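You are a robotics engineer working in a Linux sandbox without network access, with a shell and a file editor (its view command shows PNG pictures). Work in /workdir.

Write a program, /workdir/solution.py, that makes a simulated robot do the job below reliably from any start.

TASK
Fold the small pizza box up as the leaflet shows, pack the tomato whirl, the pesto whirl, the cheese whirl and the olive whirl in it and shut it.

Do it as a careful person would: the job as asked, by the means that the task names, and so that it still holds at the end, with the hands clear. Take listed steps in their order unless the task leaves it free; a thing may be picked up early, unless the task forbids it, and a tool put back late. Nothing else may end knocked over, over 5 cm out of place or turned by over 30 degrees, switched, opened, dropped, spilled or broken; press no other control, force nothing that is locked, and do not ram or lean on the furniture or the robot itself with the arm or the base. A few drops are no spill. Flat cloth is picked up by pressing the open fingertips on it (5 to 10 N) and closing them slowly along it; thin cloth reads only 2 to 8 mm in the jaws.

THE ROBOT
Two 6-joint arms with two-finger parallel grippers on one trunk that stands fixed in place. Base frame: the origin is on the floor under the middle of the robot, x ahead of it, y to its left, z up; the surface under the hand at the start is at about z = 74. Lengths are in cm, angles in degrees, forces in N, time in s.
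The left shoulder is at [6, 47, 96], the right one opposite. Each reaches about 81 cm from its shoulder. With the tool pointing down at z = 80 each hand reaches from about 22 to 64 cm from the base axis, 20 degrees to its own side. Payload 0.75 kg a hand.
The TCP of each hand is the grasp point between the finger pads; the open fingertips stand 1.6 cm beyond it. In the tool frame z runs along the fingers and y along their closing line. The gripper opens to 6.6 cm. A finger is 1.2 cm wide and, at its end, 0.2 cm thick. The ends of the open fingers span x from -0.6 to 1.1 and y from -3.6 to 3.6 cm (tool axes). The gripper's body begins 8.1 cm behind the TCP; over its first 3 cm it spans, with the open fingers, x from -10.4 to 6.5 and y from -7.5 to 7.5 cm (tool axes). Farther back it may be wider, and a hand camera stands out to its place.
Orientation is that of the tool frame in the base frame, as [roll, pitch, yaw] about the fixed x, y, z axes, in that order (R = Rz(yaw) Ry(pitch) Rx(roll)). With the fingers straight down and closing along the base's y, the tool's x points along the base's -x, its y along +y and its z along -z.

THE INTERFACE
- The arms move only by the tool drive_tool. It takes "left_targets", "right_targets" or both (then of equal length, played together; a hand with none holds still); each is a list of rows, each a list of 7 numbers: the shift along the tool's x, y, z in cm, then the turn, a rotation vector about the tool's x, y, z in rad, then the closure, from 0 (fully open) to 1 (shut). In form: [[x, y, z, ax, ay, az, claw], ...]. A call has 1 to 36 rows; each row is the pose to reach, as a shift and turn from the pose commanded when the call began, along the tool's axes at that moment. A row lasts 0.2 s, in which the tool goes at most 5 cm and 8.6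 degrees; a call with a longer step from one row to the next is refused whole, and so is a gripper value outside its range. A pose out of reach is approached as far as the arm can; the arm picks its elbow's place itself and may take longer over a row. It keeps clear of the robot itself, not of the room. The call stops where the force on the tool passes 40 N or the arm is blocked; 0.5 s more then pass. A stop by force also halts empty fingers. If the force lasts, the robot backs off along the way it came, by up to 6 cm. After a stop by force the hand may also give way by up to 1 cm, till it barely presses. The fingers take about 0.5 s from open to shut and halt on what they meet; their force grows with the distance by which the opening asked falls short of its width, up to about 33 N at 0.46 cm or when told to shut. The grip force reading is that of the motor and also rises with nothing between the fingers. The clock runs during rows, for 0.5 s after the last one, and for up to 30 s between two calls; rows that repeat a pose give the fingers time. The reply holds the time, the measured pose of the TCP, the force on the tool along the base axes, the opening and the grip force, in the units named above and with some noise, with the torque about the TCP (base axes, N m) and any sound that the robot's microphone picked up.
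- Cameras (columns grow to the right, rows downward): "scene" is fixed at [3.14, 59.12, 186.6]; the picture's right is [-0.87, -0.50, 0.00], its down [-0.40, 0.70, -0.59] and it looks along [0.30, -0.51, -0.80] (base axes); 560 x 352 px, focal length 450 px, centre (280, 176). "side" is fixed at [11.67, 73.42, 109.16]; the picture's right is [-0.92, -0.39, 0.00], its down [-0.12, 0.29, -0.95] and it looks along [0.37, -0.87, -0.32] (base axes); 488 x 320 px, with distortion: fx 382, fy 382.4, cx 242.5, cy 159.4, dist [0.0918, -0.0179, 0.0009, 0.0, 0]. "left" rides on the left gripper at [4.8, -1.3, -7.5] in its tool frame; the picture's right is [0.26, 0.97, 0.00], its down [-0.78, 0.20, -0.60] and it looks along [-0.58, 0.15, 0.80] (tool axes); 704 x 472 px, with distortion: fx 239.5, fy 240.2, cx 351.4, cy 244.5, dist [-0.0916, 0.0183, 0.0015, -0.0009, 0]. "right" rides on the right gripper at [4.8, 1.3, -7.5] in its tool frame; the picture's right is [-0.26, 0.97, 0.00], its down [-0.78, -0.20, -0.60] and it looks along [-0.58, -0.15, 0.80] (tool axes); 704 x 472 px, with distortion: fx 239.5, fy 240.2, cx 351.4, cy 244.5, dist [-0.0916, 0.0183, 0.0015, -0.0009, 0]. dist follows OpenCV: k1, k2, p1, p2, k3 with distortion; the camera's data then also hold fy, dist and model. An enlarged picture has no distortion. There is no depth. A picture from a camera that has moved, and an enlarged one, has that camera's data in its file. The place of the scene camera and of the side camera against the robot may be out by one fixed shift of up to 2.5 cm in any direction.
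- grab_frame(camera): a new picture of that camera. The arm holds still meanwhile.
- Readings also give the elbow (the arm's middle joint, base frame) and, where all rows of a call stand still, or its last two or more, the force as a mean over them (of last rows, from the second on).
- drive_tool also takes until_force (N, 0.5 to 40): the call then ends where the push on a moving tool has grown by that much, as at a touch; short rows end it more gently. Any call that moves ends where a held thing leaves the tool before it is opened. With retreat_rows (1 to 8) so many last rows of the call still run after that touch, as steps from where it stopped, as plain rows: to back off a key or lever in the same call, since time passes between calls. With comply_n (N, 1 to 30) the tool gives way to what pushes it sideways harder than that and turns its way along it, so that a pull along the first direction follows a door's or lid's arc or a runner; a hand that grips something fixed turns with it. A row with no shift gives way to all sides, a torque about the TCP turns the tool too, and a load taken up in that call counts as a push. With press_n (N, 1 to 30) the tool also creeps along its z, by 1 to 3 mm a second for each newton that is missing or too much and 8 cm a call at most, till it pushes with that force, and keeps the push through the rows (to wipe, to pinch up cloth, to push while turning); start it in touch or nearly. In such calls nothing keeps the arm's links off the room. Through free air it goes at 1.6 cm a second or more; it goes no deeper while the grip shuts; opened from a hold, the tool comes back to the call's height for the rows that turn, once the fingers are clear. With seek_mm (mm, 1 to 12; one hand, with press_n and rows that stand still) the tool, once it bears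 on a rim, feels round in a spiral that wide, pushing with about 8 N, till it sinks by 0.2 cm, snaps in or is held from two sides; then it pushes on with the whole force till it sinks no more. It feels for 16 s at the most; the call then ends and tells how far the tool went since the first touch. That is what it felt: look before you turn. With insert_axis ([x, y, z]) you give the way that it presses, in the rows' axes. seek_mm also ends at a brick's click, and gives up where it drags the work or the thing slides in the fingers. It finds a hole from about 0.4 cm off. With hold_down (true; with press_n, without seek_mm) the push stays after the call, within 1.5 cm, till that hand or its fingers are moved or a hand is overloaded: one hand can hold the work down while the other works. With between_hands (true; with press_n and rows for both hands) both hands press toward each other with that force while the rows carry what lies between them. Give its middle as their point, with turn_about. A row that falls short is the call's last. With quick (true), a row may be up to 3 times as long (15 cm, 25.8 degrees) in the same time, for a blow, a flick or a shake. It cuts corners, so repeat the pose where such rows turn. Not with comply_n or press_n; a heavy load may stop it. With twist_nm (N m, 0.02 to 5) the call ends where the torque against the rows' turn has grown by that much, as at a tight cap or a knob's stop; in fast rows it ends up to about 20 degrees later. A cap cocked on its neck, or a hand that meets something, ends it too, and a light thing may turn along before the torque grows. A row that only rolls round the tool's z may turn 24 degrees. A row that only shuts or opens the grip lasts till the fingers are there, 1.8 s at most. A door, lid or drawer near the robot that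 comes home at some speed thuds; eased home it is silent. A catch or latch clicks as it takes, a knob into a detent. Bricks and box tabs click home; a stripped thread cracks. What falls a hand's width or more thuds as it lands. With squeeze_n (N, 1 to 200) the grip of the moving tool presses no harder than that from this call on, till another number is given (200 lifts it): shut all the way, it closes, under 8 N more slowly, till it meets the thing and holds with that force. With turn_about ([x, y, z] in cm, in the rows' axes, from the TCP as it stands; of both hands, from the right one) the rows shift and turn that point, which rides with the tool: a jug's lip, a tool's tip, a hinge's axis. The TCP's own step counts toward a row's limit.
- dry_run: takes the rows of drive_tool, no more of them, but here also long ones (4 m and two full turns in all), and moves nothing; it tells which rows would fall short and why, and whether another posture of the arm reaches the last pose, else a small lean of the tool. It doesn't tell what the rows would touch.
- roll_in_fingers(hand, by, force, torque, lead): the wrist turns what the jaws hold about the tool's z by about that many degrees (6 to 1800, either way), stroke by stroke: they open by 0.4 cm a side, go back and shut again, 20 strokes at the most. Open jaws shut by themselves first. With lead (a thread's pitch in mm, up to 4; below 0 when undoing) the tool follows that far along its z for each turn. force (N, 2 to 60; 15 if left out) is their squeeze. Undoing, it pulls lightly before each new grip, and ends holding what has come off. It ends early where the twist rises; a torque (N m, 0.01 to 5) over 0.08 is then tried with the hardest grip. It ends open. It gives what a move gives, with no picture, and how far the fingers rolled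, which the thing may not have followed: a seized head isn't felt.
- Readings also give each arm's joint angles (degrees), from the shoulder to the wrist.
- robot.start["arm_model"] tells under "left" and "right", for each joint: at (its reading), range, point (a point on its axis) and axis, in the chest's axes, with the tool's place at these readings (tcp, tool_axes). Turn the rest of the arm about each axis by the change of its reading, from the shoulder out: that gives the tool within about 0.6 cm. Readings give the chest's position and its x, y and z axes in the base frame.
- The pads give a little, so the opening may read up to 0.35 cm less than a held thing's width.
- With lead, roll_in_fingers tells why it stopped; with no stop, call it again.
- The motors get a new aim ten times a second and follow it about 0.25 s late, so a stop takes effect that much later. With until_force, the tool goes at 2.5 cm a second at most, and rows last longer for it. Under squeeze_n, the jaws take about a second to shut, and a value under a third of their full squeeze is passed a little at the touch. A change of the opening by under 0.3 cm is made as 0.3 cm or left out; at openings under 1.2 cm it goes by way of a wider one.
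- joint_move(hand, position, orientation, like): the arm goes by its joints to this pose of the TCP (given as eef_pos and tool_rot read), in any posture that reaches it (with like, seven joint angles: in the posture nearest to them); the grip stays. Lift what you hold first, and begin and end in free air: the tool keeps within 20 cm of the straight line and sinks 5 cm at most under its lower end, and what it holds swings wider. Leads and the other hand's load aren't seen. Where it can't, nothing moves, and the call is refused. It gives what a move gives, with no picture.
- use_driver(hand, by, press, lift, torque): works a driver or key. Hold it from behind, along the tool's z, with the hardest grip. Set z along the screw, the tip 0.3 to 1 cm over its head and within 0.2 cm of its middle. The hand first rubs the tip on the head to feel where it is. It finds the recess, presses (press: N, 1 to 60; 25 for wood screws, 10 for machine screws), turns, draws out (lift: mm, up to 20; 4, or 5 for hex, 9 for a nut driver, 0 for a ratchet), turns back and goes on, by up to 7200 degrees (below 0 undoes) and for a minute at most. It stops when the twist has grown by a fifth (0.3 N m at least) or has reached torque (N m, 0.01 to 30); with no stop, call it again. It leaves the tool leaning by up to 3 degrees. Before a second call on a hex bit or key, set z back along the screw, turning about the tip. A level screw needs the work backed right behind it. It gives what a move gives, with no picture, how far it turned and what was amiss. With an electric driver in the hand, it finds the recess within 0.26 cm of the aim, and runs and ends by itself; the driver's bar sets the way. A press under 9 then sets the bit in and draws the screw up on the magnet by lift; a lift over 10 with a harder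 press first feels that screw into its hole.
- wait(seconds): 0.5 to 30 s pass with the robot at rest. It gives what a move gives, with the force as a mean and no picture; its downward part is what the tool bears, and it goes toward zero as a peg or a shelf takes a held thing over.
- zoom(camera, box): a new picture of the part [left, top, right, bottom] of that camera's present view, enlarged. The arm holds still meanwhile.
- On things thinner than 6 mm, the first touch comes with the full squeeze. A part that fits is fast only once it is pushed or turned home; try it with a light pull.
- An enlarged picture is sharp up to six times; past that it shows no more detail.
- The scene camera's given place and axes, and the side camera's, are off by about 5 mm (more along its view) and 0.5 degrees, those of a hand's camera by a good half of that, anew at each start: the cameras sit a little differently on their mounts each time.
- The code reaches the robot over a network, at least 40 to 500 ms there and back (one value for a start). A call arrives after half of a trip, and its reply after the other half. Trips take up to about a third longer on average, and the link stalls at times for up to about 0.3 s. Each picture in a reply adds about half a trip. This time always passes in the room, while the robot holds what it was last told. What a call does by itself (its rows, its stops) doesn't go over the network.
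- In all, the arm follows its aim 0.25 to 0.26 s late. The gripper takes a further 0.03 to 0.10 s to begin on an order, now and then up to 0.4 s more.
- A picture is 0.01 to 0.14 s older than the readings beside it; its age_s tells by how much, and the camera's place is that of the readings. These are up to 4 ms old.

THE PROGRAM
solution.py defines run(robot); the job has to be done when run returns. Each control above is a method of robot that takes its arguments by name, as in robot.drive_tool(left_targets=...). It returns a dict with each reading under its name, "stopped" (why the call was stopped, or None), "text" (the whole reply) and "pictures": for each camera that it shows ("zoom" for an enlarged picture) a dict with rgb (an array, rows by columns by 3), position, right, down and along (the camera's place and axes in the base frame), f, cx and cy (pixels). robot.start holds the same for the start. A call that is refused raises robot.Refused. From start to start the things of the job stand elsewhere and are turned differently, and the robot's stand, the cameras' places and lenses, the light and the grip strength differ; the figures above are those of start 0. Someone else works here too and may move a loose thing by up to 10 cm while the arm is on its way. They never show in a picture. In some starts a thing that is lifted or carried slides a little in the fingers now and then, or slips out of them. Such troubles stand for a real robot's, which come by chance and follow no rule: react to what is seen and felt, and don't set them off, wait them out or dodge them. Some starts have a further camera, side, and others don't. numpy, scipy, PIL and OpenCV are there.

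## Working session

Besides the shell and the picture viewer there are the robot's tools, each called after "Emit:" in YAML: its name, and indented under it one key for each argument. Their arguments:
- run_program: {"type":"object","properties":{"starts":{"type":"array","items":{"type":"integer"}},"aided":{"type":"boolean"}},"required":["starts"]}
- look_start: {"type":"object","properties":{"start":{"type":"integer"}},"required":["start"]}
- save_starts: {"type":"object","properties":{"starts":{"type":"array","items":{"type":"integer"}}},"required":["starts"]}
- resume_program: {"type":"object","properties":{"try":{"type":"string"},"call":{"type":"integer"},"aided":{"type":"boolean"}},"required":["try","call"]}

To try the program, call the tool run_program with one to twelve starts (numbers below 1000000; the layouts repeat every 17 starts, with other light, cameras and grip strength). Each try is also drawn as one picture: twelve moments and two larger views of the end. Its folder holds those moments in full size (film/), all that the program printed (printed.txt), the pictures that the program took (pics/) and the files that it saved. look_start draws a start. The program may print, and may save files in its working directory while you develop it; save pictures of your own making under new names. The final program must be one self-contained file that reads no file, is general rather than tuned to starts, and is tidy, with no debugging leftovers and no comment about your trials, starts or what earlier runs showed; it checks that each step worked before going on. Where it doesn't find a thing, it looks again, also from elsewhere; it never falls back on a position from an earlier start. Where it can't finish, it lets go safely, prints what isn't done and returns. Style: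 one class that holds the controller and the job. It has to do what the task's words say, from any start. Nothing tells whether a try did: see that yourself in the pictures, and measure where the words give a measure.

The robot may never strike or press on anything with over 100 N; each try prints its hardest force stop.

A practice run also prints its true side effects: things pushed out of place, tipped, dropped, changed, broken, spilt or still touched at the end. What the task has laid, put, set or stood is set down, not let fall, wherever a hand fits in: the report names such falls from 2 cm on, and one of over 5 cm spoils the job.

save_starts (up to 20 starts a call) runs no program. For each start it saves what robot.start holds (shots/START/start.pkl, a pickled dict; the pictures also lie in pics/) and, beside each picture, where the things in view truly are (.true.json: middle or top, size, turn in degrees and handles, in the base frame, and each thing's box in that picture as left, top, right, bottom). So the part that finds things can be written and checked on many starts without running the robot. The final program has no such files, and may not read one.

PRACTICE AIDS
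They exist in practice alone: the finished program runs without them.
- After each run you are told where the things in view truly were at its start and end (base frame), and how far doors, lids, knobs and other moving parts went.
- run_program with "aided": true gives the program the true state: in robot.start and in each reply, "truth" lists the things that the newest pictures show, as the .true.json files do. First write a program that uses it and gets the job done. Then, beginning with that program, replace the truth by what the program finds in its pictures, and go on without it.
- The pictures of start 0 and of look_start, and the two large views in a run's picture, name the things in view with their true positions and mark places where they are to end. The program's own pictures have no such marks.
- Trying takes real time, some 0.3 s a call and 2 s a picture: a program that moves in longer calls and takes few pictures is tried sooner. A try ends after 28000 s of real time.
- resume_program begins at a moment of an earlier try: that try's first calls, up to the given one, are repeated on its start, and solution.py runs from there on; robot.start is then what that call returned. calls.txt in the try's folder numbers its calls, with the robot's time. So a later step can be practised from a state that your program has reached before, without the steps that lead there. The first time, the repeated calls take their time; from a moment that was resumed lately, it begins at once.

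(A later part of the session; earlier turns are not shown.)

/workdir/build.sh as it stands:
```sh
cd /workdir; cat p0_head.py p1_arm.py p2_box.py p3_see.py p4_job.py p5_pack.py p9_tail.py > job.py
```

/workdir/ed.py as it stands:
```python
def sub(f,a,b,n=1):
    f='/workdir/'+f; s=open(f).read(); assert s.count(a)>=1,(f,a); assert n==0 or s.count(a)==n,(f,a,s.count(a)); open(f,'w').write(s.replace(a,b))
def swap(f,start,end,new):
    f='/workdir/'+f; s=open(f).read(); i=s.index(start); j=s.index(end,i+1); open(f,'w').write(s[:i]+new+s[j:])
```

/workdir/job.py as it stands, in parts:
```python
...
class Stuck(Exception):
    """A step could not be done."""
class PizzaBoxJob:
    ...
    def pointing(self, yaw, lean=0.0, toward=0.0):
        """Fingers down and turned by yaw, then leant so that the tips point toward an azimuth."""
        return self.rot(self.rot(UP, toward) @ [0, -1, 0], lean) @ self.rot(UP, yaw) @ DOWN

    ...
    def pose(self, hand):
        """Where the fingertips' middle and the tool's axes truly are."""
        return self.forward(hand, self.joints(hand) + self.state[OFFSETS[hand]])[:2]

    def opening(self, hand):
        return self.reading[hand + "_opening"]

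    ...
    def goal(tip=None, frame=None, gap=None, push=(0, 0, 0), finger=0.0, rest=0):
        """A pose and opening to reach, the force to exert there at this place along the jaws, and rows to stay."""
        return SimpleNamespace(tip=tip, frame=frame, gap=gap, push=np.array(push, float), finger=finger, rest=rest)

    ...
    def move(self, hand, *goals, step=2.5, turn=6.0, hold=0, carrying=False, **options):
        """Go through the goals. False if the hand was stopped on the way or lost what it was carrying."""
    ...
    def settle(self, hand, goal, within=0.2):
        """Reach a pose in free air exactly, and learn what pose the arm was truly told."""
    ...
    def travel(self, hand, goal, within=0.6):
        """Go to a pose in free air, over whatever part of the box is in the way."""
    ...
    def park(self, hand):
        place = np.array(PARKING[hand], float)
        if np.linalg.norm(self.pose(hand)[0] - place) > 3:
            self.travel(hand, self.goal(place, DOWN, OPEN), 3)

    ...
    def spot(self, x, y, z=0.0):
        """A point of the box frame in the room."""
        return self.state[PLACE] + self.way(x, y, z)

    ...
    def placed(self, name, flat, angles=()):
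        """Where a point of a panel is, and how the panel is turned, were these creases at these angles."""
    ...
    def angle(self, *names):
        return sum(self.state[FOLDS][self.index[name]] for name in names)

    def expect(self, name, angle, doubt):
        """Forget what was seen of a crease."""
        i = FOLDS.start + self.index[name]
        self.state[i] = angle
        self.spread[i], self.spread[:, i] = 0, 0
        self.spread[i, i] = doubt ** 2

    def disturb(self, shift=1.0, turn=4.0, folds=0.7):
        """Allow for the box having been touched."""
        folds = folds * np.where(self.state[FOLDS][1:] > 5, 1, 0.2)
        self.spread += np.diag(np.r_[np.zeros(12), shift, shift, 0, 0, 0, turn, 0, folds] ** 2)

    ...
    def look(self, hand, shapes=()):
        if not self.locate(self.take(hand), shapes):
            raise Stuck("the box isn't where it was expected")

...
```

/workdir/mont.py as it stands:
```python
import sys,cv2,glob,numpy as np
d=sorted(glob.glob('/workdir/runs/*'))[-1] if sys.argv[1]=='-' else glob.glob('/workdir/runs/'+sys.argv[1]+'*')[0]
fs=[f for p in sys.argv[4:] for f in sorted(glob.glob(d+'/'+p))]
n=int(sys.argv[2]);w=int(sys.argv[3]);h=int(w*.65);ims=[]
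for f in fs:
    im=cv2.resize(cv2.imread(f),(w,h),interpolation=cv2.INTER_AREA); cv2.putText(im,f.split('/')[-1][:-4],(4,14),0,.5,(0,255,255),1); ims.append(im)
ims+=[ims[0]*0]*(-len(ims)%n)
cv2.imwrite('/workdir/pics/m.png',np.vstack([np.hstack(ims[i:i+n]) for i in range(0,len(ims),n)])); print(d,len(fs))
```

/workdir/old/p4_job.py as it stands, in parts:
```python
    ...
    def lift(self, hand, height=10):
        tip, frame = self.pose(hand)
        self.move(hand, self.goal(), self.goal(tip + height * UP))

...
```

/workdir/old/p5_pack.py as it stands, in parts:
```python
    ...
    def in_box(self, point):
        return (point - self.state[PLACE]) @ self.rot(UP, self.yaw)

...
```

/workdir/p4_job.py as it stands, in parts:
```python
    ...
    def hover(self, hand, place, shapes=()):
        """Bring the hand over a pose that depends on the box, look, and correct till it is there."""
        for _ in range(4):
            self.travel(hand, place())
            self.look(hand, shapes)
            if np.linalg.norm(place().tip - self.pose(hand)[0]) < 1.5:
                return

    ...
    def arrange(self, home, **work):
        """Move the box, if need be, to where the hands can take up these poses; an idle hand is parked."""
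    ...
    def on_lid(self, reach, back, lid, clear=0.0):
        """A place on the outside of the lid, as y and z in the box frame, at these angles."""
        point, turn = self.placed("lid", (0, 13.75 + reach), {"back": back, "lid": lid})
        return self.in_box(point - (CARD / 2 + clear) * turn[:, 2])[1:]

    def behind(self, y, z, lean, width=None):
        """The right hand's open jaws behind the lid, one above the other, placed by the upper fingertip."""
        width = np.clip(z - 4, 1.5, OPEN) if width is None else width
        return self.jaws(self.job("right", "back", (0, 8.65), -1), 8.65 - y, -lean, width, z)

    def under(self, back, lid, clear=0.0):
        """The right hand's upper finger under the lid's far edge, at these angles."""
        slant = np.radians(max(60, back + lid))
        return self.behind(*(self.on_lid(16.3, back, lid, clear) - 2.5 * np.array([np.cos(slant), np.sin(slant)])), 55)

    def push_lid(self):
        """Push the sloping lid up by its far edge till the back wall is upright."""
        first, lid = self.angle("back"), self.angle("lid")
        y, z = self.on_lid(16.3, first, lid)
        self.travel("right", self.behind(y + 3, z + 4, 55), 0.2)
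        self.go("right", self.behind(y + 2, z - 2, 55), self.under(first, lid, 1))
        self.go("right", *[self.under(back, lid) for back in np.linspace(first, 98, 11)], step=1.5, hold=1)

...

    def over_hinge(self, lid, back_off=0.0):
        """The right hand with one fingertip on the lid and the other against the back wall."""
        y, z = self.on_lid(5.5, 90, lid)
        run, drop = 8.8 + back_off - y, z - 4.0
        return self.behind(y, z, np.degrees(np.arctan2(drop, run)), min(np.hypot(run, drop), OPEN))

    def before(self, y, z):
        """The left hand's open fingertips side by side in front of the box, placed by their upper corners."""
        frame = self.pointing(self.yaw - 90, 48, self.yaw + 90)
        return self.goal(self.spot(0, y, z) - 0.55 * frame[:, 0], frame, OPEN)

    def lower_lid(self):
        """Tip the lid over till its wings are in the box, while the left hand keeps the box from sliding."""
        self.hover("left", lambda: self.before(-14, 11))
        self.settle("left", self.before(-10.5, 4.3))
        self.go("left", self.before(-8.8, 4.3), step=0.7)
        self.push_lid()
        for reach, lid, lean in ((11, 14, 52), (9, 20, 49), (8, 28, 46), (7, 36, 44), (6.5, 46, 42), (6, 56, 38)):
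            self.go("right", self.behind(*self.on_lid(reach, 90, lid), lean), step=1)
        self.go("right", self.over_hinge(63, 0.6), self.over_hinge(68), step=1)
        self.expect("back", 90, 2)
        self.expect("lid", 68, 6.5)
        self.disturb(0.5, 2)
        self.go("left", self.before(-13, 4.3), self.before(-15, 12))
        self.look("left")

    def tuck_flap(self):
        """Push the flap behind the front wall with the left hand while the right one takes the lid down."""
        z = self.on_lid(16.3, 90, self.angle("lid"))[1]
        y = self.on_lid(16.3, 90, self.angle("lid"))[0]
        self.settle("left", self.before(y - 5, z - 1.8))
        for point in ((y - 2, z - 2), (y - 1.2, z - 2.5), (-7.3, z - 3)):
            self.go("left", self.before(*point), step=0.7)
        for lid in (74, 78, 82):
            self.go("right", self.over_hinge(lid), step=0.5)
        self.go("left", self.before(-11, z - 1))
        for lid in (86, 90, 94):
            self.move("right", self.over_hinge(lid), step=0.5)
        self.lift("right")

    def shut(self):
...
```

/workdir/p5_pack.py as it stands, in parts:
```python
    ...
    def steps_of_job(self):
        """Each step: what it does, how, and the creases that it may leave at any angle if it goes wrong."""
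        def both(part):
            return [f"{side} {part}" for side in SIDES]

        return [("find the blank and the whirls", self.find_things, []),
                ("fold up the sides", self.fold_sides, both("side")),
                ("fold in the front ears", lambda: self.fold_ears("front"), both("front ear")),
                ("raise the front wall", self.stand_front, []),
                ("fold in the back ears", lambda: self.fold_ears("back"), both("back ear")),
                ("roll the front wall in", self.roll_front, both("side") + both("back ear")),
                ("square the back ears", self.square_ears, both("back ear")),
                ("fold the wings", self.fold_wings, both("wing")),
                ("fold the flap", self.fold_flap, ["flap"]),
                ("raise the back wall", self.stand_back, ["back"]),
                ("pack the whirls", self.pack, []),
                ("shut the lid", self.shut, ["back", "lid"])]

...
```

```bash
cd /workdir && ./lg 070 | sed -n '/== 10/,$p' | head -90; ls runs/070_start7 | head -100 | tr '\n' ' '
```

```text
== 10 pack the whirls: ok t=1290 | rbe=93 rs=90 ba=32 rw=86 rfe=90 lbe=94 fr=90 ls=89 fl=70 to=86 in=93 lfe=90 lw=90 @=34.6,4.8,180
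SAVED s10 at call 589
 591 look l ok 41/108  box 34.9,4.9,180 e(0.3,0.1,-0) 
   593 lower_lid l at -0.1,-9.3,3.7 e -0.1,-0.1,-0.2 w6.6/6.6 g0 F-9,7,6 | @=34.6,4.7,180
   595 settle r at -0.1,32.1,18.0 e -0.1,0.1,0.0 w6.4/6.6 g0 F2,1,5 | @=34.6,4.6,180
   599 push_lid r at -0.0,27.3,6.4 e -0.0,-0.2,0.0 w4.1/4.0 g0 F-8,-2,6 | 
   600 push_lid r at 0.0,7.6,16.4 e 0.0,-0.2,0.3 w6.6/6.6 g0 F-7,-9,3 | li=13
   601 lower_lid r at -0.2,7.9,13.7 e -0.2,-0.3,0.4 w6.6/6.6 g0 F2,1,4 | ba=91 li=15
   602 lower_lid r at -0.1,7.8,11.6 e -0.1,-0.1,0.3 w6.6/6.6 g0 F-7,-9,4 | li=21
   603 lower_lid r at -0.2,7.1,10.5 e -0.2,-0.2,0.5 w6.6/6.6 g0 F-7,-10,4 | li=29
   604 lower_lid r at -0.2,6.8,9.3 e -0.2,-0.2,0.6 w6.6/6.6 g0 F-6,-8,6 | li=36
   605 lower_lid r at -0.1,6.0,8.4 e -0.1,-0.2,0.5 w6.0/5.9 g0 F-10,-10,5 | li=45
   606 lower_lid r at -0.3,5.7,7.7 e -0.3,0.1,0.4 w4.7/4.7 g2 F-6,-14,8 | rbe=109 li=51 lbe=109 @=34.8,4.9,180
   607 lower_lid r at -0.4,5.3,7.8 e -0.4,-0.9,2.1 w6.5/6.2 g0 F-9,-11,16 | rbe=99 li=53 lbe=99 @=34.9,4.9,180
   608 lower_lid l at 0.1,-15.3,11.6 e 0.1,0.0,0.0 w6.6/6.6 g0 F9,-4,-7 | rw=88
 609 look l ok 27/93 [19, 27] box 35.1,4.9,180 e(0.2,-0.0,0) li=71/53
   610 settle l at 0.2,-12.1,8.4 e 0.2,-0.0,-0.1 w6.6/6.6 g0 F-10,4,4 | in=95
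   611 tuck_flap l at -0.1,-9.1,8.3 e -0.1,0.0,-0.0 w6.6/6.6 g0 F-9,8,5 | @=34.9,5.0,181
   612 tuck_flap l at -0.1,-8.4,7.8 e -0.1,-0.1,-0.0 w6.6/6.6 g0 F-10,7,5 | 
   613 tuck_flap l at -0.2,-7.7,7.4 e -0.2,0.0,0.1 w6.6/6.6 g0 F-8,8,5 | 
   614 tuck_flap r at -0.2,5.1,7.5 e -0.2,-1.0,2.0 w6.0/6.1 g0 F-9,-9,14 | li=59
   615 tuck_flap r at -0.2,5.2,7.3 e -0.2,-0.9,2.0 w6.2/6.1 g2 F-9,-14,14 | rbe=97 li=61 lbe=97 fl=68 @=35.0,5.0,181
   616 tuck_flap r at -0.3,5.1,7.4 e -0.3,-1.0,2.3 w5.9/6.0 g0 F-11,-15,17 | rbe=94 lbe=95
   617 tuck_flap l at -0.1,-11.3,9.5 e -0.1,0.1,0.2 w6.6/6.6 g0 F9,-6,-9 | ba=88 li=69 fl=56
   618 tuck_flap r at -0.3,5.1,6.8 e -0.3,-0.9,1.9 w5.8/5.9 g0 F-8,-10,12 | li=73
   619 tuck_flap r at -0.3,5.1,6.6 e -0.3,-0.9,1.9 w5.8/5.8 g0 F-7,-10,11 | li=77
   620 tuck_flap r at -0.3,5.0,6.3 e -0.3,-0.9,1.8 w5.8/5.7 g0 F-7,-9,11 | rbe=90 ba=86 li=81 lbe=89
   621 tuck_flap r at -0.3,5.0,16.3 e -0.0,-0.0,-0.0 w5.9/5.7 g0 F1,0,-6 | ba=70 rw=86 li=56 fl=58 @=35.0,5.1,181
 624 look l ok 41/130 [41, 14] box 35.1,4.3,181 e(0.1,-0.8,-0) ba=83/69 li=43/56 fl=84/58
Trying to shut the lid: the lid has sprung open.
   625 back_off l at -0.2,-19.6,22.2 e -0.1,-0.1,0.1 w6.6/6.6 g0 F-1,-2,-9 | to=84
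   626 back_off r at -0.5,5.3,27.0 e -0.0,0.0,0.4 w6.6/6.6 g0 F-13,-19,-8 | li=44
   627 settle l at 0.7,-31.8,22.3 e -0.1,-0.1,0.3 w6.6/6.6 g0 F13,-4,3 | ba=50
 630 look l ok 36/109 [13, 36] box 35.2,5.3,181 e(0.2,0.2,0) ba=56 li=37/44 fl=82/58
 632 look l ok 46/113  box 35.2,5.1,181 e(0.2,0.0,0) fl=82/58
   635 lower_lid l at 0.0,-9.3,3.8 e 0.0,-0.1,-0.1 w6.6/6.6 g0 F-8,6,7 | @=35.0,5.0,181
   636 settle r at 0.0,15.7,23.1 e 0.0,0.1,-0.2 w6.6/6.6 g0 F-1,-1,4 | @=34.9,4.9,181
   638 push_lid r at 0.0,13.5,15.6 e 0.0,-0.2,0.1 w6.6/6.6 g0 F-7,-7,4 | 
   639 push_lid r at -0.1,0.0,12.6 e -0.1,-0.1,0.3 w6.6/6.6 g0 F-7,-12,4 | ba=88 rw=88 li=62
   640 lower_lid r at 0.1,8.1,13.3 e 0.1,-0.1,-0.1 w6.6/6.6 g0 F9,10,-7 | ba=62 rw=86 li=53 @=34.9,4.8,181
   641 lower_lid r at 0.0,7.8,11.4 e 0.0,-0.1,0.1 w6.6/6.6 g0 F-7,-10,3 | ba=64 li=58
   642 lower_lid r at -0.4,7.3,11.2 e -0.4,-0.1,1.2 w6.6/6.6 g0 F-8,-16,12 | @=35.3,5.1,182
   643 lower_lid r at -0.9,6.8,11.1 e -0.9,-0.2,2.4 w6.6/6.6 g0 F-10,-23,22 | ba=67 lbe=100 @=35.7,5.3,182
   644 lower_lid r at -1.1,5.9,10.7 e -1.1,-0.4,2.7 w6.0/5.9 g2 F-9,-20,21 | ba=73 lbe=122 lw=85 @=35.9,5.3,182
   !! 645 ['stopped in row 2 (right hand): the force on the tool passed its limit at 40 N (the readings are from after the']
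   645 lower_lid r STOP at -1.4,5.3,11.0 e 0.0,0.0,0.0 w5.1/4.7 g1 F-4,-4,0 | ba=75 li=56 @=36.2,5.5,183
Trying to shut the lid: the right hand was stopped.
   646 back_off l at -1.1,-13.8,12.4 e -0.4,-0.4,0.3 w6.6/6.6 g0 F10,-6,-6 | rbe=94 lbe=125
   647 back_off r at -1.0,8.5,19.6 e 0.2,-0.2,-0.1 w6.6/6.6 g0 F5,6,-6 | ba=53 li=46 @=36.2,5.6,183
   648 settle l at 0.3,-31.3,22.4 e -0.1,-0.4,0.4 w6.6/6.6 g0 F12,-4,0 | lbe=95
   649 travel r at -1.0,8.3,23.8 e 0.0,-0.3,0.1 w6.6/6.6 g0 F1,1,-8 | ba=51 li=44
 652 look l ok 41/120 [41, 6] box 36.5,5.6,183 e(0.3,0.0,0) ba=57 li=38/44 fl=82/59
 654 look l ok 52/122  box 36.5,5.6,183 e(0.3,-0.0,0) fl=82/59
   656 lower_lid l at 0.0,-9.3,3.8 e 0.0,-0.1,-0.1 w6.6/6.6 g0 F-8,6,5 | @=36.2,5.5,183
   657 settle r at -0.2,15.3,23.3 e -0.2,0.2,-0.1 w6.6/6.6 g0 F-9,-8,2 | @=36.2,5.4,183
   659 push_lid r at -0.1,13.3,15.4 e -0.1,-0.0,-0.2 w6.6/6.6 g0 F-9,-8,3 | @=36.2,5.3,183
   660 push_lid r at -0.0,-0.1,12.4 e -0.0,-0.2,0.2 w6.6/6.6 g0 F-8,-12,4 | ba=89 rw=88 li=61 lw=87
   661 lower_lid r at 0.1,8.1,13.1 e 0.1,-0.0,-0.3 w6.6/6.6 g0 F10,9,-7 | ba=63 rw=86 li=53
   662 lower_lid r at 0.0,7.8,11.4 e 0.0,-0.1,0.1 w6.6/6.6 g0 F-8,-8,4 | li=58
   663 lower_lid r at -0.4,7.3,11.1 e -0.4,-0.0,1.1 w6.6/6.6 g1 F-8,-16,12 | ba=66 lbe=92 @=36.6,5.5,184
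   664 lower_lid r at -0.9,6.9,11.1 e -0.9,-0.1,2.4 w6.6/6.6 g1 F-9,-20,19 | lbe=99 @=37.0,5.8,184
   665 lower_lid r at -1.2,6.0,11.1 e -1.2,-0.2,3.2 w6.0/5.9 g2 F-11,-24,25 | ba=70 @=37.2,5.9,185
   !! 666 ['stopped in row 2 (right hand): the force on the tool passed its limit at 40 N (the readings are from after the']
   666 lower_lid r STOP at -1.6,5.2,11.7 e 0.0,0.0,0.0 w4.7/4.7 g0 F7,5,1 | ba=72 li=56 lw=85 @=37.7,6.1,185
Trying to shut the lid: the right hand was stopped.
   667 back_off l at -1.2,-14.1,12.0 e -0.5,-0.6,0.1 w6.6/6.6 g0 F10,-6,-7 | rbe=112 lbe=114
   668 back_off r at -1.2,8.8,20.2 e 0.1,0.2,-0.1 w6.6/6.6 g0 F6,7,-5 | ba=51 li=44 @=37.6,6.3,184
   669 settle l at 0.7,-31.0,22.4 e 0.0,-0.5,0.4 w6.6/6.6 g0 F12,-4,1 | rbe=94 lbe=95
 673 look l ok 39/122 [39, 8] box 37.9,6.3,185 e(0.3,-0.0,1) ba=59 li=36/44 fl=82/59
 675 look l ok 53/130  box 37.9,6.4,185 e(0.3,0.1,1) 
   678 lower_lid l at -0.2,-9.2,3.9 e -0.2,-0.0,0.0 w6.6/6.6 g0 F-9,7,6 | @=37.6,6.2,185
   679 settle r at 0.0,15.0,23.1 e 0.0,0.1,-0.4 w6.6/6.6 g0 F-10,-7,0 | @=37.6,6.1,185
   681 push_lid r at 0.3,13.0,15.4 e 0.3,-0.2,-0.2 w6.6/6.6 g0 F-9,-8,3 | 
   682 push_lid r at 0.1,0.3,12.5 e 0.1,-0.1,-0.0 w6.6/6.6 g0 F-9,-13,4 | ba=88 rw=88 li=61 lw=87
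   683 lower_lid r at 0.2,7.9,12.9 e 0.2,-0.3,-0.5 w6.6/6.6 g0 F10,9,-5 | ba=63 rw=86 li=54
   684 lower_lid r at 0.0,7.7,11.3 e 0.0,-0.2,0.1 w6.6/6.6 g0 F-10,-10,4 | li=59
   685 lower_lid r at -0.6,7.3,11.3 e -0.6,-0.1,1.2 w6.6/6.6 g0 F-9,-17,13 | ba=65 lbe=93 @=38.2,6.4,185
   686 lower_lid r at -0.9,6.9,11.1 e -0.9,-0.2,2.4 w6.6/6.6 g0 F-13,-22,21 | ba=67 lbe=101 @=38.4,6.5,186
   687 lower_lid r at -1.1,6.0,11.0 e -1.1,-0.3,3.1 w6.0/5.9 g3 F-11,-22,24 | ba=72 li=57 lbe=118 lw=85 @=38.5,6.6,186
   !! 688 ['stopped in row 2 (right hand): the force on the tool passed its limit at 40 N (the readings are from after the']
   688 lower_lid r STOP at -1.5,5.3,11.5 e 0.0,0.0,0.0 w4.8/4.7 g1 F-1,-1,1 | @=39.0,6.8,186
Trying to shut the lid: the right hand was stopped.
   689 back_off l at -1.3,-13.7,12.6 e -0.5,-0.5,0.4 w6.6/6.6 g0 F10,-5,-7 | 
   690 back_off r at -1.3,8.5,20.3 e 0.0,-0.1,0.0 w6.6/6.6 g0 F-0,0,-8 | ba=51 li=44 @=38.9,6.9,186
   691 settle l at 1.0,-30.2,22.7 e -0.2,-0.4,0.7 w6.6/6.6 g0 F12,-4,1 | lbe=95
== 11 shut the lid: FAILED t=1492 | rbe=94 rs=90 ba=51 rw=86 li=44 rfe=90 lbe=95 fr=90 ls=89 fl=59 to=84 in=95 lfe=90 lw=85 @=38.9,6.9,186
SAVED s11 at call 693
calls.txt film film.png log.txt pics printed.txt s10.pkl s11.pkl s7.pkl s8.pkl s9.pkl solution.py v325.jpg v325.pk v332.jpg v332.pk v337.jpg v337.pk v346.jpg v346.pk v356.jpg v356.pk v365.jpg v365.pk v374.jpg v374.pk v385.jpg v385.pk v387.jpg v387.pk v396.jpg v396.pk v405.jpg v405.pk v414.jpg v414.pk v424.jpg v424.pk v433.jpg v433.pk v435.jpg v435.pk v446.jpg v446.pk v456.jpg v456.pk v467.jpg v467.pk v470.jpg v470.pk v479.jpg v479.pk v481.jpg v481.pk v487.jpg v487.pk v495.jpg v495.pk v503.jpg v503.pk v506.jpg v506.pk v513.jpg v513.pk v517.jpg v517.pk v529.jpg v529.pk v536.jpg v536.pk v548.jpg v548.pk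 v553.jpg v553.pk v565.jpg v565.pk v571.jpg v571.pk v583.jpg v583.pk v589.jpg v589.pk v591.jpg v591.pk v609.jpg v609.pk v624.jpg v624.pk v630.jpg v630.pk v632.jpg v632.pk v652.jpg v652.pk v654.jpg v654.pk v673.jpg v673.pk v675.jpg v675.pk 
```

View /workdir/start0/pics/000_scene.png

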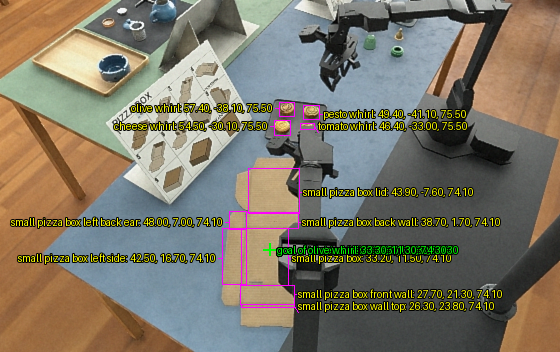

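```bash
cd /workdir && python3 mont.py 070 2 640 v591.jpg v609.jpg v624.jpg v632.jpg
```

```text
/workdir/runs/070_start7 4
```

View /workdir/pics/m.png

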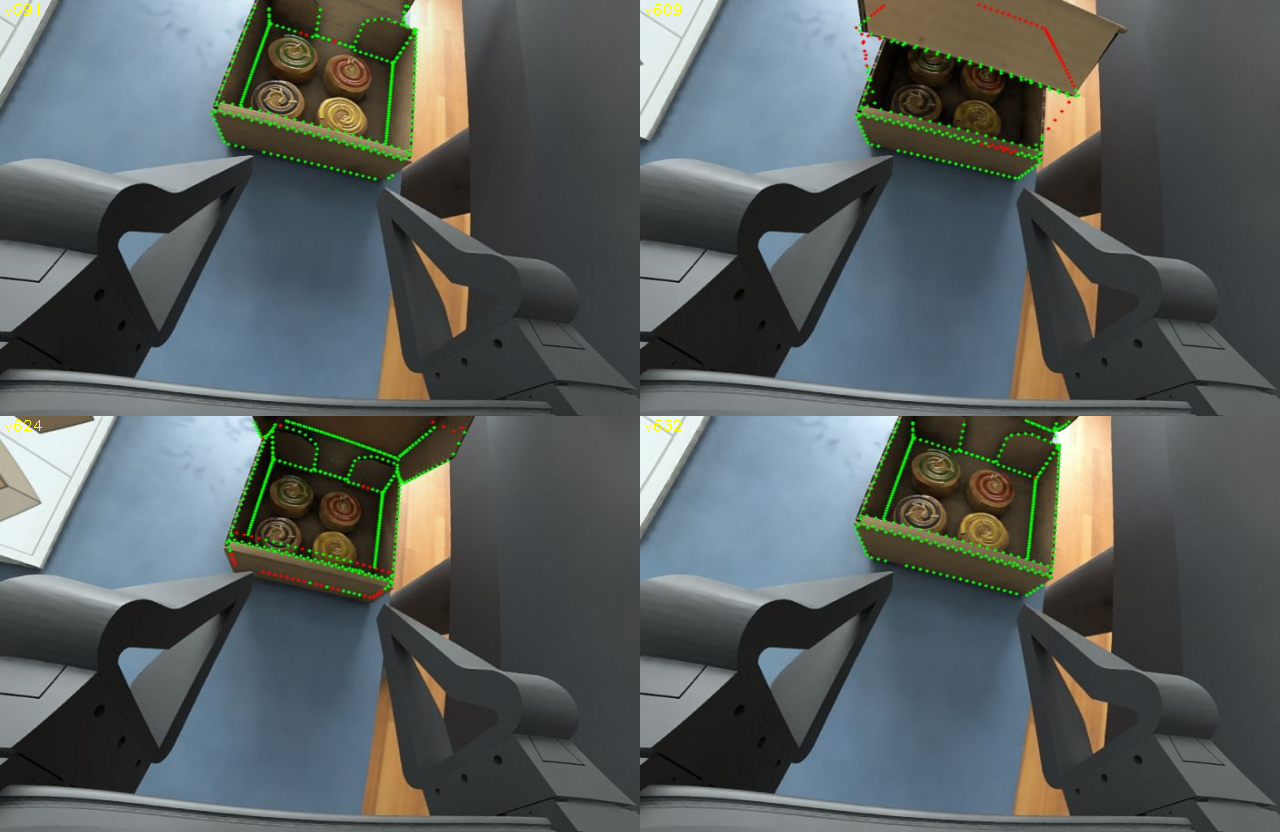

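```bash
cd /workdir
python3 - <<'E'
from ed import *
s=open('/workdir/p4_job.py').read()
i=s.index('    def over_hinge(')
s=s[:i]+'''    def over_hinge(self, lid, back_off=0.0):
        """The right hand with one fingertip on the lid and the other against the back wall."""
        y, z = self.on_lid(5.5, 90, lid)
        run, drop = 8.8 + back_off - y, z - 4.0
        return self.behind(y, z, np.degrees(np.arctan2(drop, run)), min(np.hypot(run, drop), OPEN))

    def lid_felt(self):
        """The lid's angle, were it against the right hand's fingertips with the back wall upright."""
        tip, frame = self.pose("right")
        tips = [self.in_box(tip + sign * self.opening("right") / 2 * frame[:, 1]) for sign in (1, -1)]
        return max([np.degrees(np.arctan2(8.65 - y, z - 5.25)) for _, y, z in tips if y < 7.5], default=0)

    def before(self, y, z, push=(0, 0), lean=48):
        """The left hand's open fingertips side by side, placed by their upper corners, pushing inward and down."""
        frame = self.pointing(self.yaw - 90, lean, self.yaw + 90)
        return self.goal(self.spot(0, y, z) - 0.55 * frame[:, 0], frame, OPEN, self.way(0, push[0], -push[1]))

    def on_flap(self, lid, slant, clear=0.0, push=0.0):
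        """The left hand on the flap, above the front wall, with the flap at this angle from straight up."""
        reach = min(self.on_lid(16.3, 90, lid)[1] - 6.9, 2.9)
        point, turn = self.placed("flap", (0, 30.05 + reach), {"back": 90, "lid": lid, "flap": slant - lid})
        return self.before(*self.in_box(point - (CARD / 2 + clear) * turn[:, 2])[1:], (push, 0))

    def look_at_lid(self, back, lid, doubt):
        self.expect("back", back, doubt / 3)
        self.expect("lid", lid, doubt)
        self.disturb(0.5, 2)
        self.travel("left", self.before(-12, 18, lean=60), 2)
        self.look("left")

    def lower_lid(self):
        """Tip the lid over till its wings are in the box, while the left hand keeps the box from sliding."""
        self.hover("left", lambda: self.before(-13, 12, lean=60))
        self.settle("left", self.before(-10.5, 4.3))
        self.go("left", self.before(-8.8, 4.3), step=0.7)
        self.push_lid()
        first = min(self.lid_felt(), 60)
        for reach, lid in ((11, 14), (9, 20), (7.5, 28), (6.3, 35), (5.5, 42)):
            lid = max(lid, first)
            self.go("right", self.behind(*self.on_lid(reach, 90, lid), min(52, 82 - lid), OPEN), step=1)
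        for lid, back_off in ((46, 1.0), (52, 0.5), (58, 0.3), (64, 0.2), (70, 0.1)):
            self.go("right", self.over_hinge(max(lid, first), back_off), step=0.7, turn=3)
        self.go("left", self.before(-13, 4.3), self.before(-14, 12))

    def tuck_flap(self):
        """Push the flap behind the front wall with the left hand while the right one takes the lid down."""
        aim = 70
        for _ in range(5):
            self.look_at_lid(89, self.lid_felt(), 7)
            first = self.angle("lid")
            if abs(first - 67) < 3.5:
                break
            aim += np.clip(67 - first, -8, 8)
            self.go("right", self.over_hinge(aim), step=0.5)
        else:
            raise Stuck("the wings don't go into the box")
        self.settle("left", self.on_flap(first, first + 50, 2))
        self.go("left", *[self.on_flap(first, slant, 0, 8 * (slant > 160)) for slant in np.linspace(first + 55, 186, 7)], step=0.7)
        for lid in np.linspace(first, 80, 6)[1:]:
            self.go("left", self.on_flap(lid, 184, 0, 8), step=0.5)
            self.go("right", self.over_hinge(aim + 1.25 * (lid - first)), step=0.5)
        self.go("left", self.before(-10, 7.5), self.before(-10, 11), step=1.5)
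        self.move("right", self.over_hinge(aim + 88 - first), step=0.5)
        self.go("left", self.before(-5, 11), self.before(-5, 6.5), step=1)
        self.move("left", self.before(-5, 6.2, (0, 10)), hold=3)
        self.lift("left")
        self.go("right", self.over_hinge(65, 2))
        self.lift("right")

    def shut(self):
        self.arrange((36, 7), left=[self.before(-8.8, 4.3), self.before(-5, 11)],
                     right=[self.under(33, 0), self.over_hinge(46), self.over_hinge(90)])
        self.lower_lid()
        self.tuck_flap()
        self.park("right")
        self.expect("flap", 85, 5)
        self.look_at_lid(85, 80, 20)
        if self.angle("back", "lid") < 174:
            raise Stuck("the lid has sprung open")
'''
open('/workdir/p4_job.py','w').write(s)
sub('p5_pack.py','self.shut, ["back", "lid"])','self.shut, ["back", "lid", "flap"])')
E
./go 11 99 070_start7/s10
```

```text
call 589
```

Emit:
resume_program:
  try: "070_start7"
  call: 589
  aided: true

```text
start 7: the program ran to its end; ended at 1518 s after 126 calls; force stops 0; side effects: olive whirl was let fall 3 cm into its place; picture: runs/071_start7/film.png
truly, at the start (base frame, cm): small pizza box middle [41.1, 7.8, 74.1], turned -177.0 degrees; tomato whirl middle [35.7, -35.6, 75.5], turned -81.0 degrees; small pizza box inside top [41.1, 7.7, 74.3], turned -177.0 degrees; pesto whirl middle [37.1, -44.1, 75.5], turned -11.0 degrees; cheese whirl middle [44.2, -34.2, 75.5], turned 59.0 degrees; olive whirl middle [45.6, -42.7, 75.5], turned 129.0 degrees; small pizza box right back ear middle [31.0, -3.9, 74.1], turned to 0.0 degrees (shut 90.0, open 0.0); small pizza box right side middle [30.4, 7.3, 74.1], turned to -0.0 degrees (shut 90.0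, open 0.0); small pizza box back wall middle [41.7, -3.4, 74.1], turned to -0.0 degrees (shut 90.0, open 0.0); small pizza box right lid wing middle [32.6, -14.9, 74.1], turned to 0.0 degrees (shut 90.0, open 0.0); small pizza box lid middle [42.2, -14.1, 74.1], turned to 0.0 degrees (shut 90.0, open 0.0); small pizza box right front ear middle [29.8, 18.5, 74.1], turned to -0.0 degrees (shut 90.0, open 0.0); small pizza box left back ear middle [52.4, -2.8, 74.1], turned to 0.0 degrees (shut 90.0, open 0.0); small pizza box front wall middle [40.5, 19.0, 74.1], turned to -0.0 degrees (shut 90.0, open 0.0); small pizza box left side middle [51.8, 8.4, 74.1], turned to -0.0 degrees (shut 90.0, open 0.0); small baking tray middle [40.7, -39.2, 74.5], turned -81.0 degrees
truly, at the end (base frame, cm): small pizza box middle [35.7, 4.2, 74.1], turned -91.0 degrees; tomato whirl middle [38.2, 2.2, 75.4], turned 15.0 degrees; small pizza box inside top [35.9, 4.2, 74.3], turned -91.0 degrees; pesto whirl middle [38.0, 8.5, 75.4], turned 76.0 degrees; cheese whirl middle [32.1, 2.9, 75.4], turned 144.0 degrees; olive whirl middle [44.3, -44.0, 75.5], turned 130.0 degrees; small baking tray middle [40.6, -39.1, 74.5], turned -81.0 degrees; small pizza box left side middle [35.9, 12.3, 76.7], turned to 90.2 degrees (shut 90.0, open 0.0); small pizza box right side middle [35.5, -4.0, 76.7], turned to 89.9 degrees (shut 90.0, open 0.0); small pizza box left back ear middle [44.0, 9.3, 76.7], turned to 93.9 degrees (shut 90.0, open 0.0); small pizza box right back ear middle [43.8, -1.3, 76.7], turned to 92.9 degrees (shut 90.0, open 0.0); small pizza box wall top middle [27.4, 4.4, 79.3], turned to 85.4 degrees (shut 90.0, open 0.0); small pizza box left lid wing middle [57.0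, 11.4, 80.0], turned to 89.8 degrees (shut 90.0, open 0.0); small pizza box inner wall middle [27.8, 4.4, 76.8], turned to 93.8 degrees (shut 90.0, open 0.0); small pizza box front wall middle [27.0, 4.4, 76.7], turned to 89.5 degrees (shut 90.0, open 0.0); small pizza box right lid wing middle [56.6, -4.1, 80.0], turned to 86.2 degrees (shut 90.0, open 0.0)
truly, parts that move: small pizza box right back ear turns from 90 (shut) to 0 (open) degrees: 0 at the start, 0 to 93.6 on the way, 92.9 at the end; small pizza box right side turns from 90 (shut) to 0 (open) degrees: -0 at the start, -0 to 91.2 on the way, 89.9 at the end; small pizza box back wall turns from 90 (shut) to 0 (open) degrees: -0 at the start, -0.2 to 90.6 on the way, 18.1 at the end; small pizza box right lid wing turns from 90 (shut) to 0 (open) degrees: 0 at the start, 0 to 165.8 on the way, 86.2 at the end; small pizza box lid turns from 90 (shut) to 0 (open) degrees: 0 at the start, -1.8 to 11.3 on the way, -1.7 at the end; small pizza box right front ear turns from 90 (shut) to 0 (open) degrees: -0 at the start, -0 to -0 on the way, -0 at the end; small pizza box left back ear turns from 90 (shut) to 0 (open) degrees: 0 at the start, 0 to 94.8 on the way, 93.9 at the end; small pizza box front wall turns from 90 (shut) to 0 (open) degrees: -0 at the start, -0 to 89.5 on the way, 89.5 at the end
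```

```bash
cd /workdir && ./lg | head -70
```

```text
/workdir/runs/071_start7/
   590 settle l at -0.0,-13.4,11.2 e -0.0,-0.1,-0.3 w6.6/6.6 g0 F4,-0,4 | rbe=93 rs=90 ba=13 rw=89 rfe=90 lbe=94 fr=90 ls=89 fl=73 to=86 in=94 lfe=90 lw=90 @=25.9,35.0,179
 591 look l FAIL -22/75 [-29, -22] box 46.9,-8.4,188 e(21.0,-43.4,9) ba=30/13
Trying to shut the lid: the box isn't where it was expected.
   592 back_off l at -0.2,-17.8,18.9 e -0.2,-0.1,0.2 w6.6/6.6 g0 F-1,-2,-8 | 
   593 back_off r at 3.1,3.1,23.4 e -0.0,0.0,-0.6 w6.4/6.6 g0 F0,0,-6 | 
 597 look l FAIL 10/107 [-16, 10] box 24.7,13.2,358 e(-1.2,-21.8,179) ba=43/13 li=33/-1 fl=61/73
 599 look l ok 23/70 [-18, 23] box 25.2,35.3,89 e(-0.7,0.3,-90) ba=30/13 li=1/-1 fl=68/73
  599 bring [25.2 35.3 88.8] -> [ 36.   7. 180.]
 601 look l ok 17/87 [17, -3] box 25.6,35.3,89 e(-0.3,0.3,-90) ba=31/13 li=1 fl=68
   604 pull l at 0.1,-8.2,2.4 e 0.1,0.1,-0.1 w3.5/3.5 g0 F3,-3,5 | 
   605 pull l at 0.2,-8.2,2.3 e 0.2,0.1,-0.2 w0.2/0.0 g12 F0,1,7 | @=25.7,35.0,180
   607 pull l at 0.2,-8.3,2.4 e 0.2,-0.0,-0.1 w0.2/0.0 g11 F-8,10,3 | ba=17 @=35.8,6.9,270
   608 pull l at 0.2,-8.1,12.1 e 0.2,0.2,0.1 w6.6/6.6 g0 F-1,2,-9 | 
 610 look l FAIL 14/102 [14, -17] box 36.3,7.0,180 e(0.5,0.1,-90) ba=31/17 li=1 fl=68
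Trying to shut the lid: the box isn't where it was expected.
   611 back_off l at 0.3,-8.0,22.3 e 0.1,0.1,0.1 w6.6/6.6 g0 F-1,1,-7 | 
 614 look l FAIL 11/89 [11, -16] box 36.2,7.2,180 e(0.4,0.3,-90) ba=68/17 li=40 fl=78
 616 look l ok 31/97 [31, 31] box 35.3,6.9,181 e(-0.5,0.0,-89) ba=103/17 li=72/-1 fl=91/73
 618 look l ok 15/77 [15, 20] box 35.5,6.6,181 e(-0.3,-0.3,-89) ba=103/17 li=74/-1
   622 lower_lid l at 0.0,-9.2,3.8 e 0.0,-0.1,-0.1 w6.6/6.6 g0 F-8,5,4 | 
   623 settle r at 0.2,-3.8,8.4 e 0.2,0.1,-0.3 w6.1/6.2 g0 F-6,-10,6 | li=-2 @=35.8,6.8,270
   625 push_lid r at 0.1,-5.2,4.9 e 0.1,0.1,-0.9 w3.0/3.0 g0 F10,14,-10 | @=35.8,5.9,270
   626 push_lid r at 0.1,-4.6,5.1 e 0.1,0.2,-0.8 w3.2/3.2 g0 F9,15,-10 | @=35.7,5.7,270
   627 lower_lid r at 0.0,2.3,9.2 e 0.0,0.0,-0.4 w6.6/6.6 g0 F0,-0,-7 | rw=86
   628 lower_lid r at 0.0,4.1,8.0 e 0.0,0.1,-0.6 w6.6/6.6 g0 F10,17,-5 | 
   629 lower_lid r at 0.0,5.3,7.3 e 0.0,0.0,-0.6 w6.6/6.6 g0 F11,16,-6 | 
   630 lower_lid r at 0.0,6.4,6.7 e 0.0,0.1,-0.5 w6.6/6.6 g0 F11,15,-5 | 
   631 lower_lid r at 0.0,7.1,6.3 e 0.0,0.1,-0.6 w6.6/6.6 g0 F9,16,-4 | 
   632 lower_lid r at 0.2,6.7,5.7 e 0.2,0.0,-0.5 w6.6/6.6 g0 F10,12,-7 | 
   633 lower_lid r at 0.1,6.6,5.7 e 0.1,0.1,-0.4 w6.6/6.6 g0 F7,8,-3 | 
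   634 lower_lid r at 0.0,6.6,5.8 e 0.0,0.0,-0.3 w6.6/6.6 g0 F5,5,1 | 
   635 lower_lid r at 0.0,6.3,5.7 e 0.0,-0.1,-0.2 w6.6/6.5 g0 F-9,-10,4 | 
   636 lower_lid r at 0.0,6.2,5.4 e 0.0,-0.0,-0.2 w6.3/6.3 g0 F-9,-11,4 | @=35.8,5.7,270
   637 lower_lid l at -0.0,-14.2,11.6 e -0.0,0.1,-0.0 w6.6/6.6 g0 F-3,-1,-9 | @=35.8,5.8,270
 640 look l ok 11/61 [11, 10] box 35.6,5.5,180 e(-0.2,-0.3,-90) ba=90/18 li=74/-2
   641 tuck_flap r at 0.0,6.4,5.3 e 0.0,0.1,-0.6 w6.3/6.3 g0 F9,11,-6 | @=35.8,5.9,270
 643 look l ok 16/60 [16, 15] box 35.8,5.5,180 e(-0.0,-0.4,-90) ba=91/18 li=73/-2
   644 tuck_flap r at -0.1,6.6,5.7 e -0.1,0.2,-0.5 w6.3/6.4 g0 F10,10,-8 | 
 646 look l ok 16/59 [16, 16] box 36.1,5.4,180 e(0.3,-0.5,-90) ba=92/18 li=72/-2
   647 tuck_flap r at -0.1,6.6,6.2 e -0.1,0.0,-0.2 w6.3/6.5 g0 F2,4,1 | 
 649 look l ok 18/50  box 36.1,5.1,180 e(0.3,-0.8,-90) ba=94/18 li=70/-2
   652 tuck_flap l at 0.1,-6.3,7.8 e 0.1,0.6,0.4 w6.6/6.6 g0 F-8,7,6 | 
   653 tuck_flap l at 0.1,-6.5,7.2 e 0.1,0.7,0.3 w6.6/6.6 g0 F3,-2,4 | 
   654 tuck_flap r at -0.2,6.6,5.8 e -0.2,0.1,-0.5 w6.3/6.4 g0 F-0,-1,-7 | 
   655 tuck_flap l at 0.2,-6.8,6.7 e 0.2,0.6,0.3 w6.6/6.6 g0 F0,-3,4 | 
   656 tuck_flap r at -0.1,6.4,5.9 e -0.1,-0.1,-0.2 w6.3/6.4 g0 F-1,-2,-7 | 
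   657 tuck_flap l at 0.2,-6.9,6.6 e 0.2,0.6,0.3 w6.6/6.6 g0 F3,-3,3 | 
   658 tuck_flap r at -0.1,6.3,5.8 e -0.1,-0.0,-0.2 w6.3/6.4 g0 F-2,-4,-4 | 
   659 tuck_flap l at 0.2,-7.1,6.5 e 0.2,0.6,0.2 w6.6/6.6 g0 F5,-4,-1 | 
   660 tuck_flap r at -0.2,6.2,6.0 e -0.2,-0.1,0.0 w6.3/6.3 g0 F-6,-7,2 | 
   661 tuck_flap l at 0.2,-7.2,6.5 e 0.2,0.6,0.2 w6.6/6.6 g0 F7,-6,-4 | 
   662 tuck_flap r at -0.1,6.2,5.6 e -0.1,-0.0,-0.3 w6.3/6.3 g0 F-8,-11,4 | 
   663 tuck_flap l at -0.0,-10.3,10.7 e -0.0,0.0,0.1 w6.6/6.6 g0 F-2,1,-8 | 
   664 tuck_flap r at -0.0,6.2,5.4 e -0.0,-0.0,-0.3 w6.3/6.2 g0 F-9,-10,3 | 
   665 tuck_flap l at 0.2,-5.4,5.9 e 0.2,-0.0,-0.2 w6.6/6.6 g0 F-4,3,5 | 
   666 tuck_flap l at 0.5,-5.7,4.7 e 0.5,-0.4,-1.1 w6.6/6.6 g0 F4,-0,9 | 
   667 tuck_flap l at 0.6,-5.6,14.9 e 0.1,0.2,0.2 w6.6/6.6 g0 F-2,0,-8 | 
   668 tuck_flap r at 0.0,6.8,5.7 e 0.0,0.1,-0.5 w6.6/6.6 g0 F-0,-0,-8 | 
   669 tuck_flap r at 0.0,6.8,15.2 e -0.0,0.0,-0.5 w6.6/6.6 g0 F-0,-1,-8 | 
 672 look l ok 20/53  box 36.1,4.9,180 e(0.3,-1.0,-90) ba=96/18 li=67/-2
Trying to shut the lid: the lid has sprung open.
 675 look l ok 12/44 [12, -4] box 36.2,5.6,180 e(0.4,-0.3,-90) ba=98/18 li=86 fl=87
 677 look l ok 27/81 [20, 27] box 35.3,4.9,180 e(-0.5,-1.0,-90) ba=97/18 li=87/-2 fl=83
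   680 lower_lid l at 0.0,-9.2,3.8 e 0.0,-0.1,-0.1 w6.6/6.6 g0 F-8,7,6 | @=35.8,5.4,270
   681 settle r at 0.1,-4.1,7.8 e 0.1,0.0,-0.1 w4.2/4.2 g0 F-7,-11,5 | @=35.8,5.3,270
   684 push_lid r at 0.1,-5.2,4.1 e 0.1,0.2,-0.7 w1.5/1.5 g0 F8,13,-10 | @=35.7,4.3,270
   685 push_lid r at -0.2,-5.4,3.5 e -0.2,0.0,-0.1 w1.5/1.5 g0 F-7,-10,7 | 
   686 lower_lid r at 0.1,2.3,9.4 e 0.1,0.1,-0.2 w6.6/6.6 g0 F0,-0,-8 | @=35.6,3.2,270
   687 lower_lid r at -0.0,4.1,8.2 e -0.0,0.1,-0.4 w6.6/6.6 g0 F11,16,-4 | 
```

View /workdir/runs/071_start7/film.png

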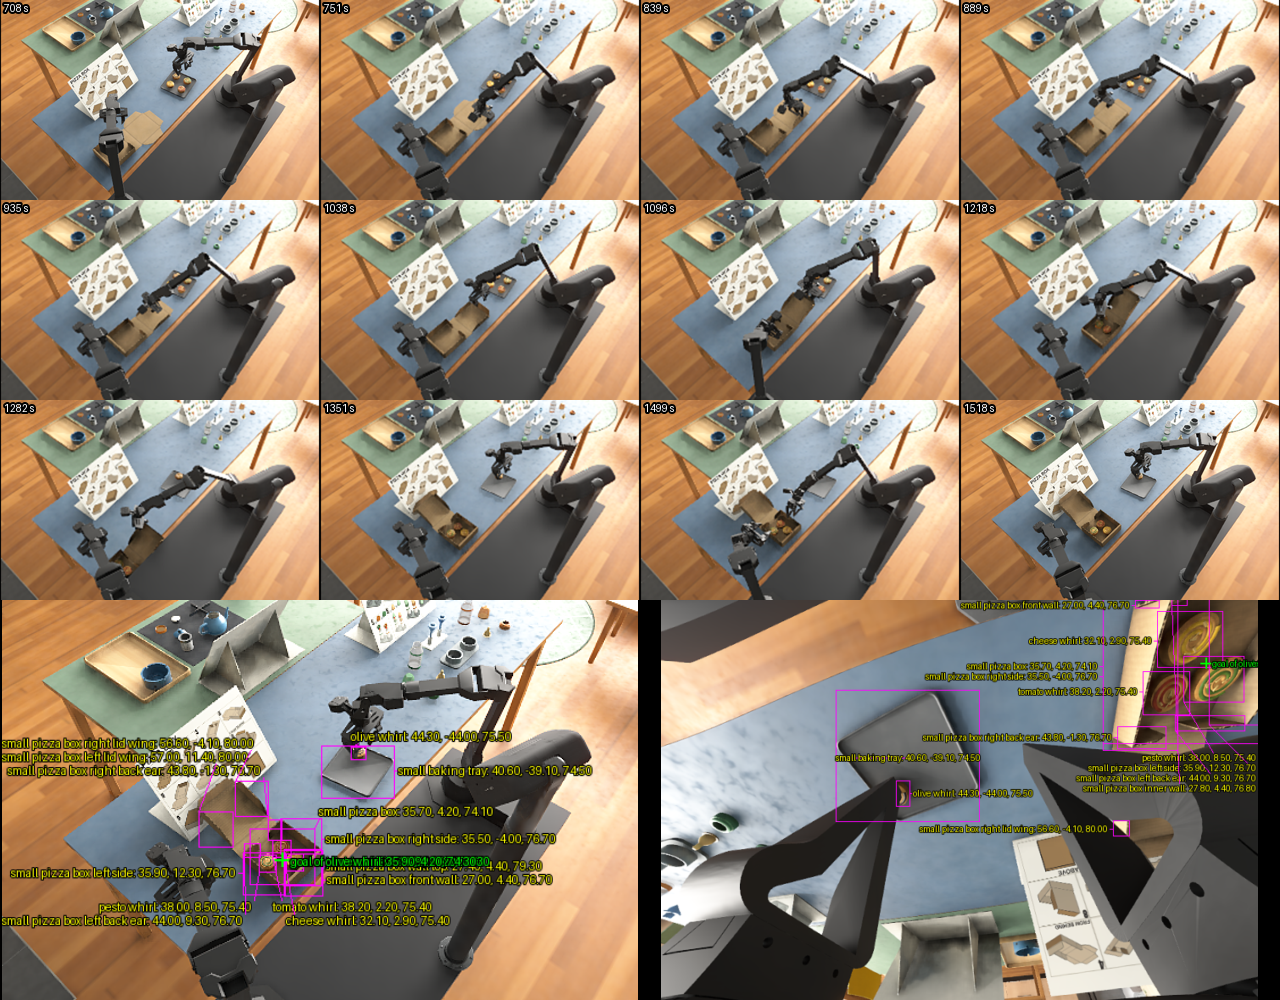

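```bash
cd /workdir && sed -n '1,3p;430,436p;465,470p;500,506p;586,592p' runs/071_start7/calls.txt | cut -c1-150; echo; sed -n '1,3p;430,436p;465,470p;500,506p;586,592p' runs/070_start7/calls.txt | cut -c1-150; diff <(head -589 runs/070_start7/calls.txt) <(head -589 runs/071_start7/calls.txt) | head -20 | cut -c1-200
```

```text
1 0.2 s grab_frame
2 0.7 s grab_frame
3 1.2 s grab_frame
430 957.1 s drive_tool
431 960.7 s drive_tool
432 961.9 s drive_tool
433 962.2 s grab_frame
434 966.0 s drive_tool
435 966.3 s grab_frame
436 968.0 s drive_tool
465 1038.4 s drive_tool
466 1039.7 s drive_tool
467 1040.0 s grab_frame
468 1043.1 s drive_tool
469 1045.3 s drive_tool
470 1045.6 s grab_frame
500 1116.5 s drive_tool
501 1118.7 s drive_tool
502 1121.1 s drive_tool
503 1121.4 s grab_frame
504 1124.7 s drive_tool
505 1128.1 s drive_tool
506 1128.4 s grab_frame
586 1284.7 s drive_tool
587 1289.0 s drive_tool
588 1290.6 s drive_tool
589 1290.9 s grab_frame
590 1294.9 s drive_tool
591 1295.2 s grab_frame
592 1298.7 s drive_tool

1 0.2 s grab_frame
2 0.7 s grab_frame
3 1.2 s grab_frame
430 957.1 s drive_tool
431 960.7 s drive_tool
432 961.9 s drive_tool
433 962.2 s grab_frame
434 966.0 s drive_tool
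435 966.3 s grab_frame
436 968.0 s drive_tool
465 1038.4 s drive_tool
466 1039.7 s drive_tool
467 1040.0 s grab_frame
468 1043.1 s drive_tool
469 1045.3 s drive_tool
470 1045.6 s grab_frame
500 1116.5 s drive_tool
501 1118.7 s drive_tool
502 1121.1 s drive_tool
503 1121.4 s grab_frame
504 1124.7 s drive_tool
505 1128.1 s drive_tool
506 1128.4 s grab_frame
586 1283.4 s drive_tool
587 1287.8 s drive_tool
588 1289.5 s drive_tool
589 1289.8 s grab_frame
590 1293.8 s drive_tool
591 1294.1 s grab_frame
592 1296.0 s drive_tool
551,589c551,589
< 551 1217.8 s drive_tool
< 552 1219.2 s drive_tool
< 553 1219.5 s grab_frame
< 554 1221.0 s drive_tool
< 555 1225.4 s drive_tool
< 556 1225.7 s grab_frame
< 557 1228.7 s drive_tool
< 558 1229.0 s grab_frame
< 559 1230.4 s drive_tool
< 560 1232.0 s drive_tool
< 561 1235.3 s drive_tool
< 562 1236.8 s drive_tool
< 563 1240.6 s drive_tool
< 564 1243.2 s drive_tool
< 565 1243.4 s grab_frame
< 566 1244.9 s drive_tool
< 567 1245.8 s drive_tool
< 568 1248.5 s drive_tool
< 569 1252.0 s drive_tool
```

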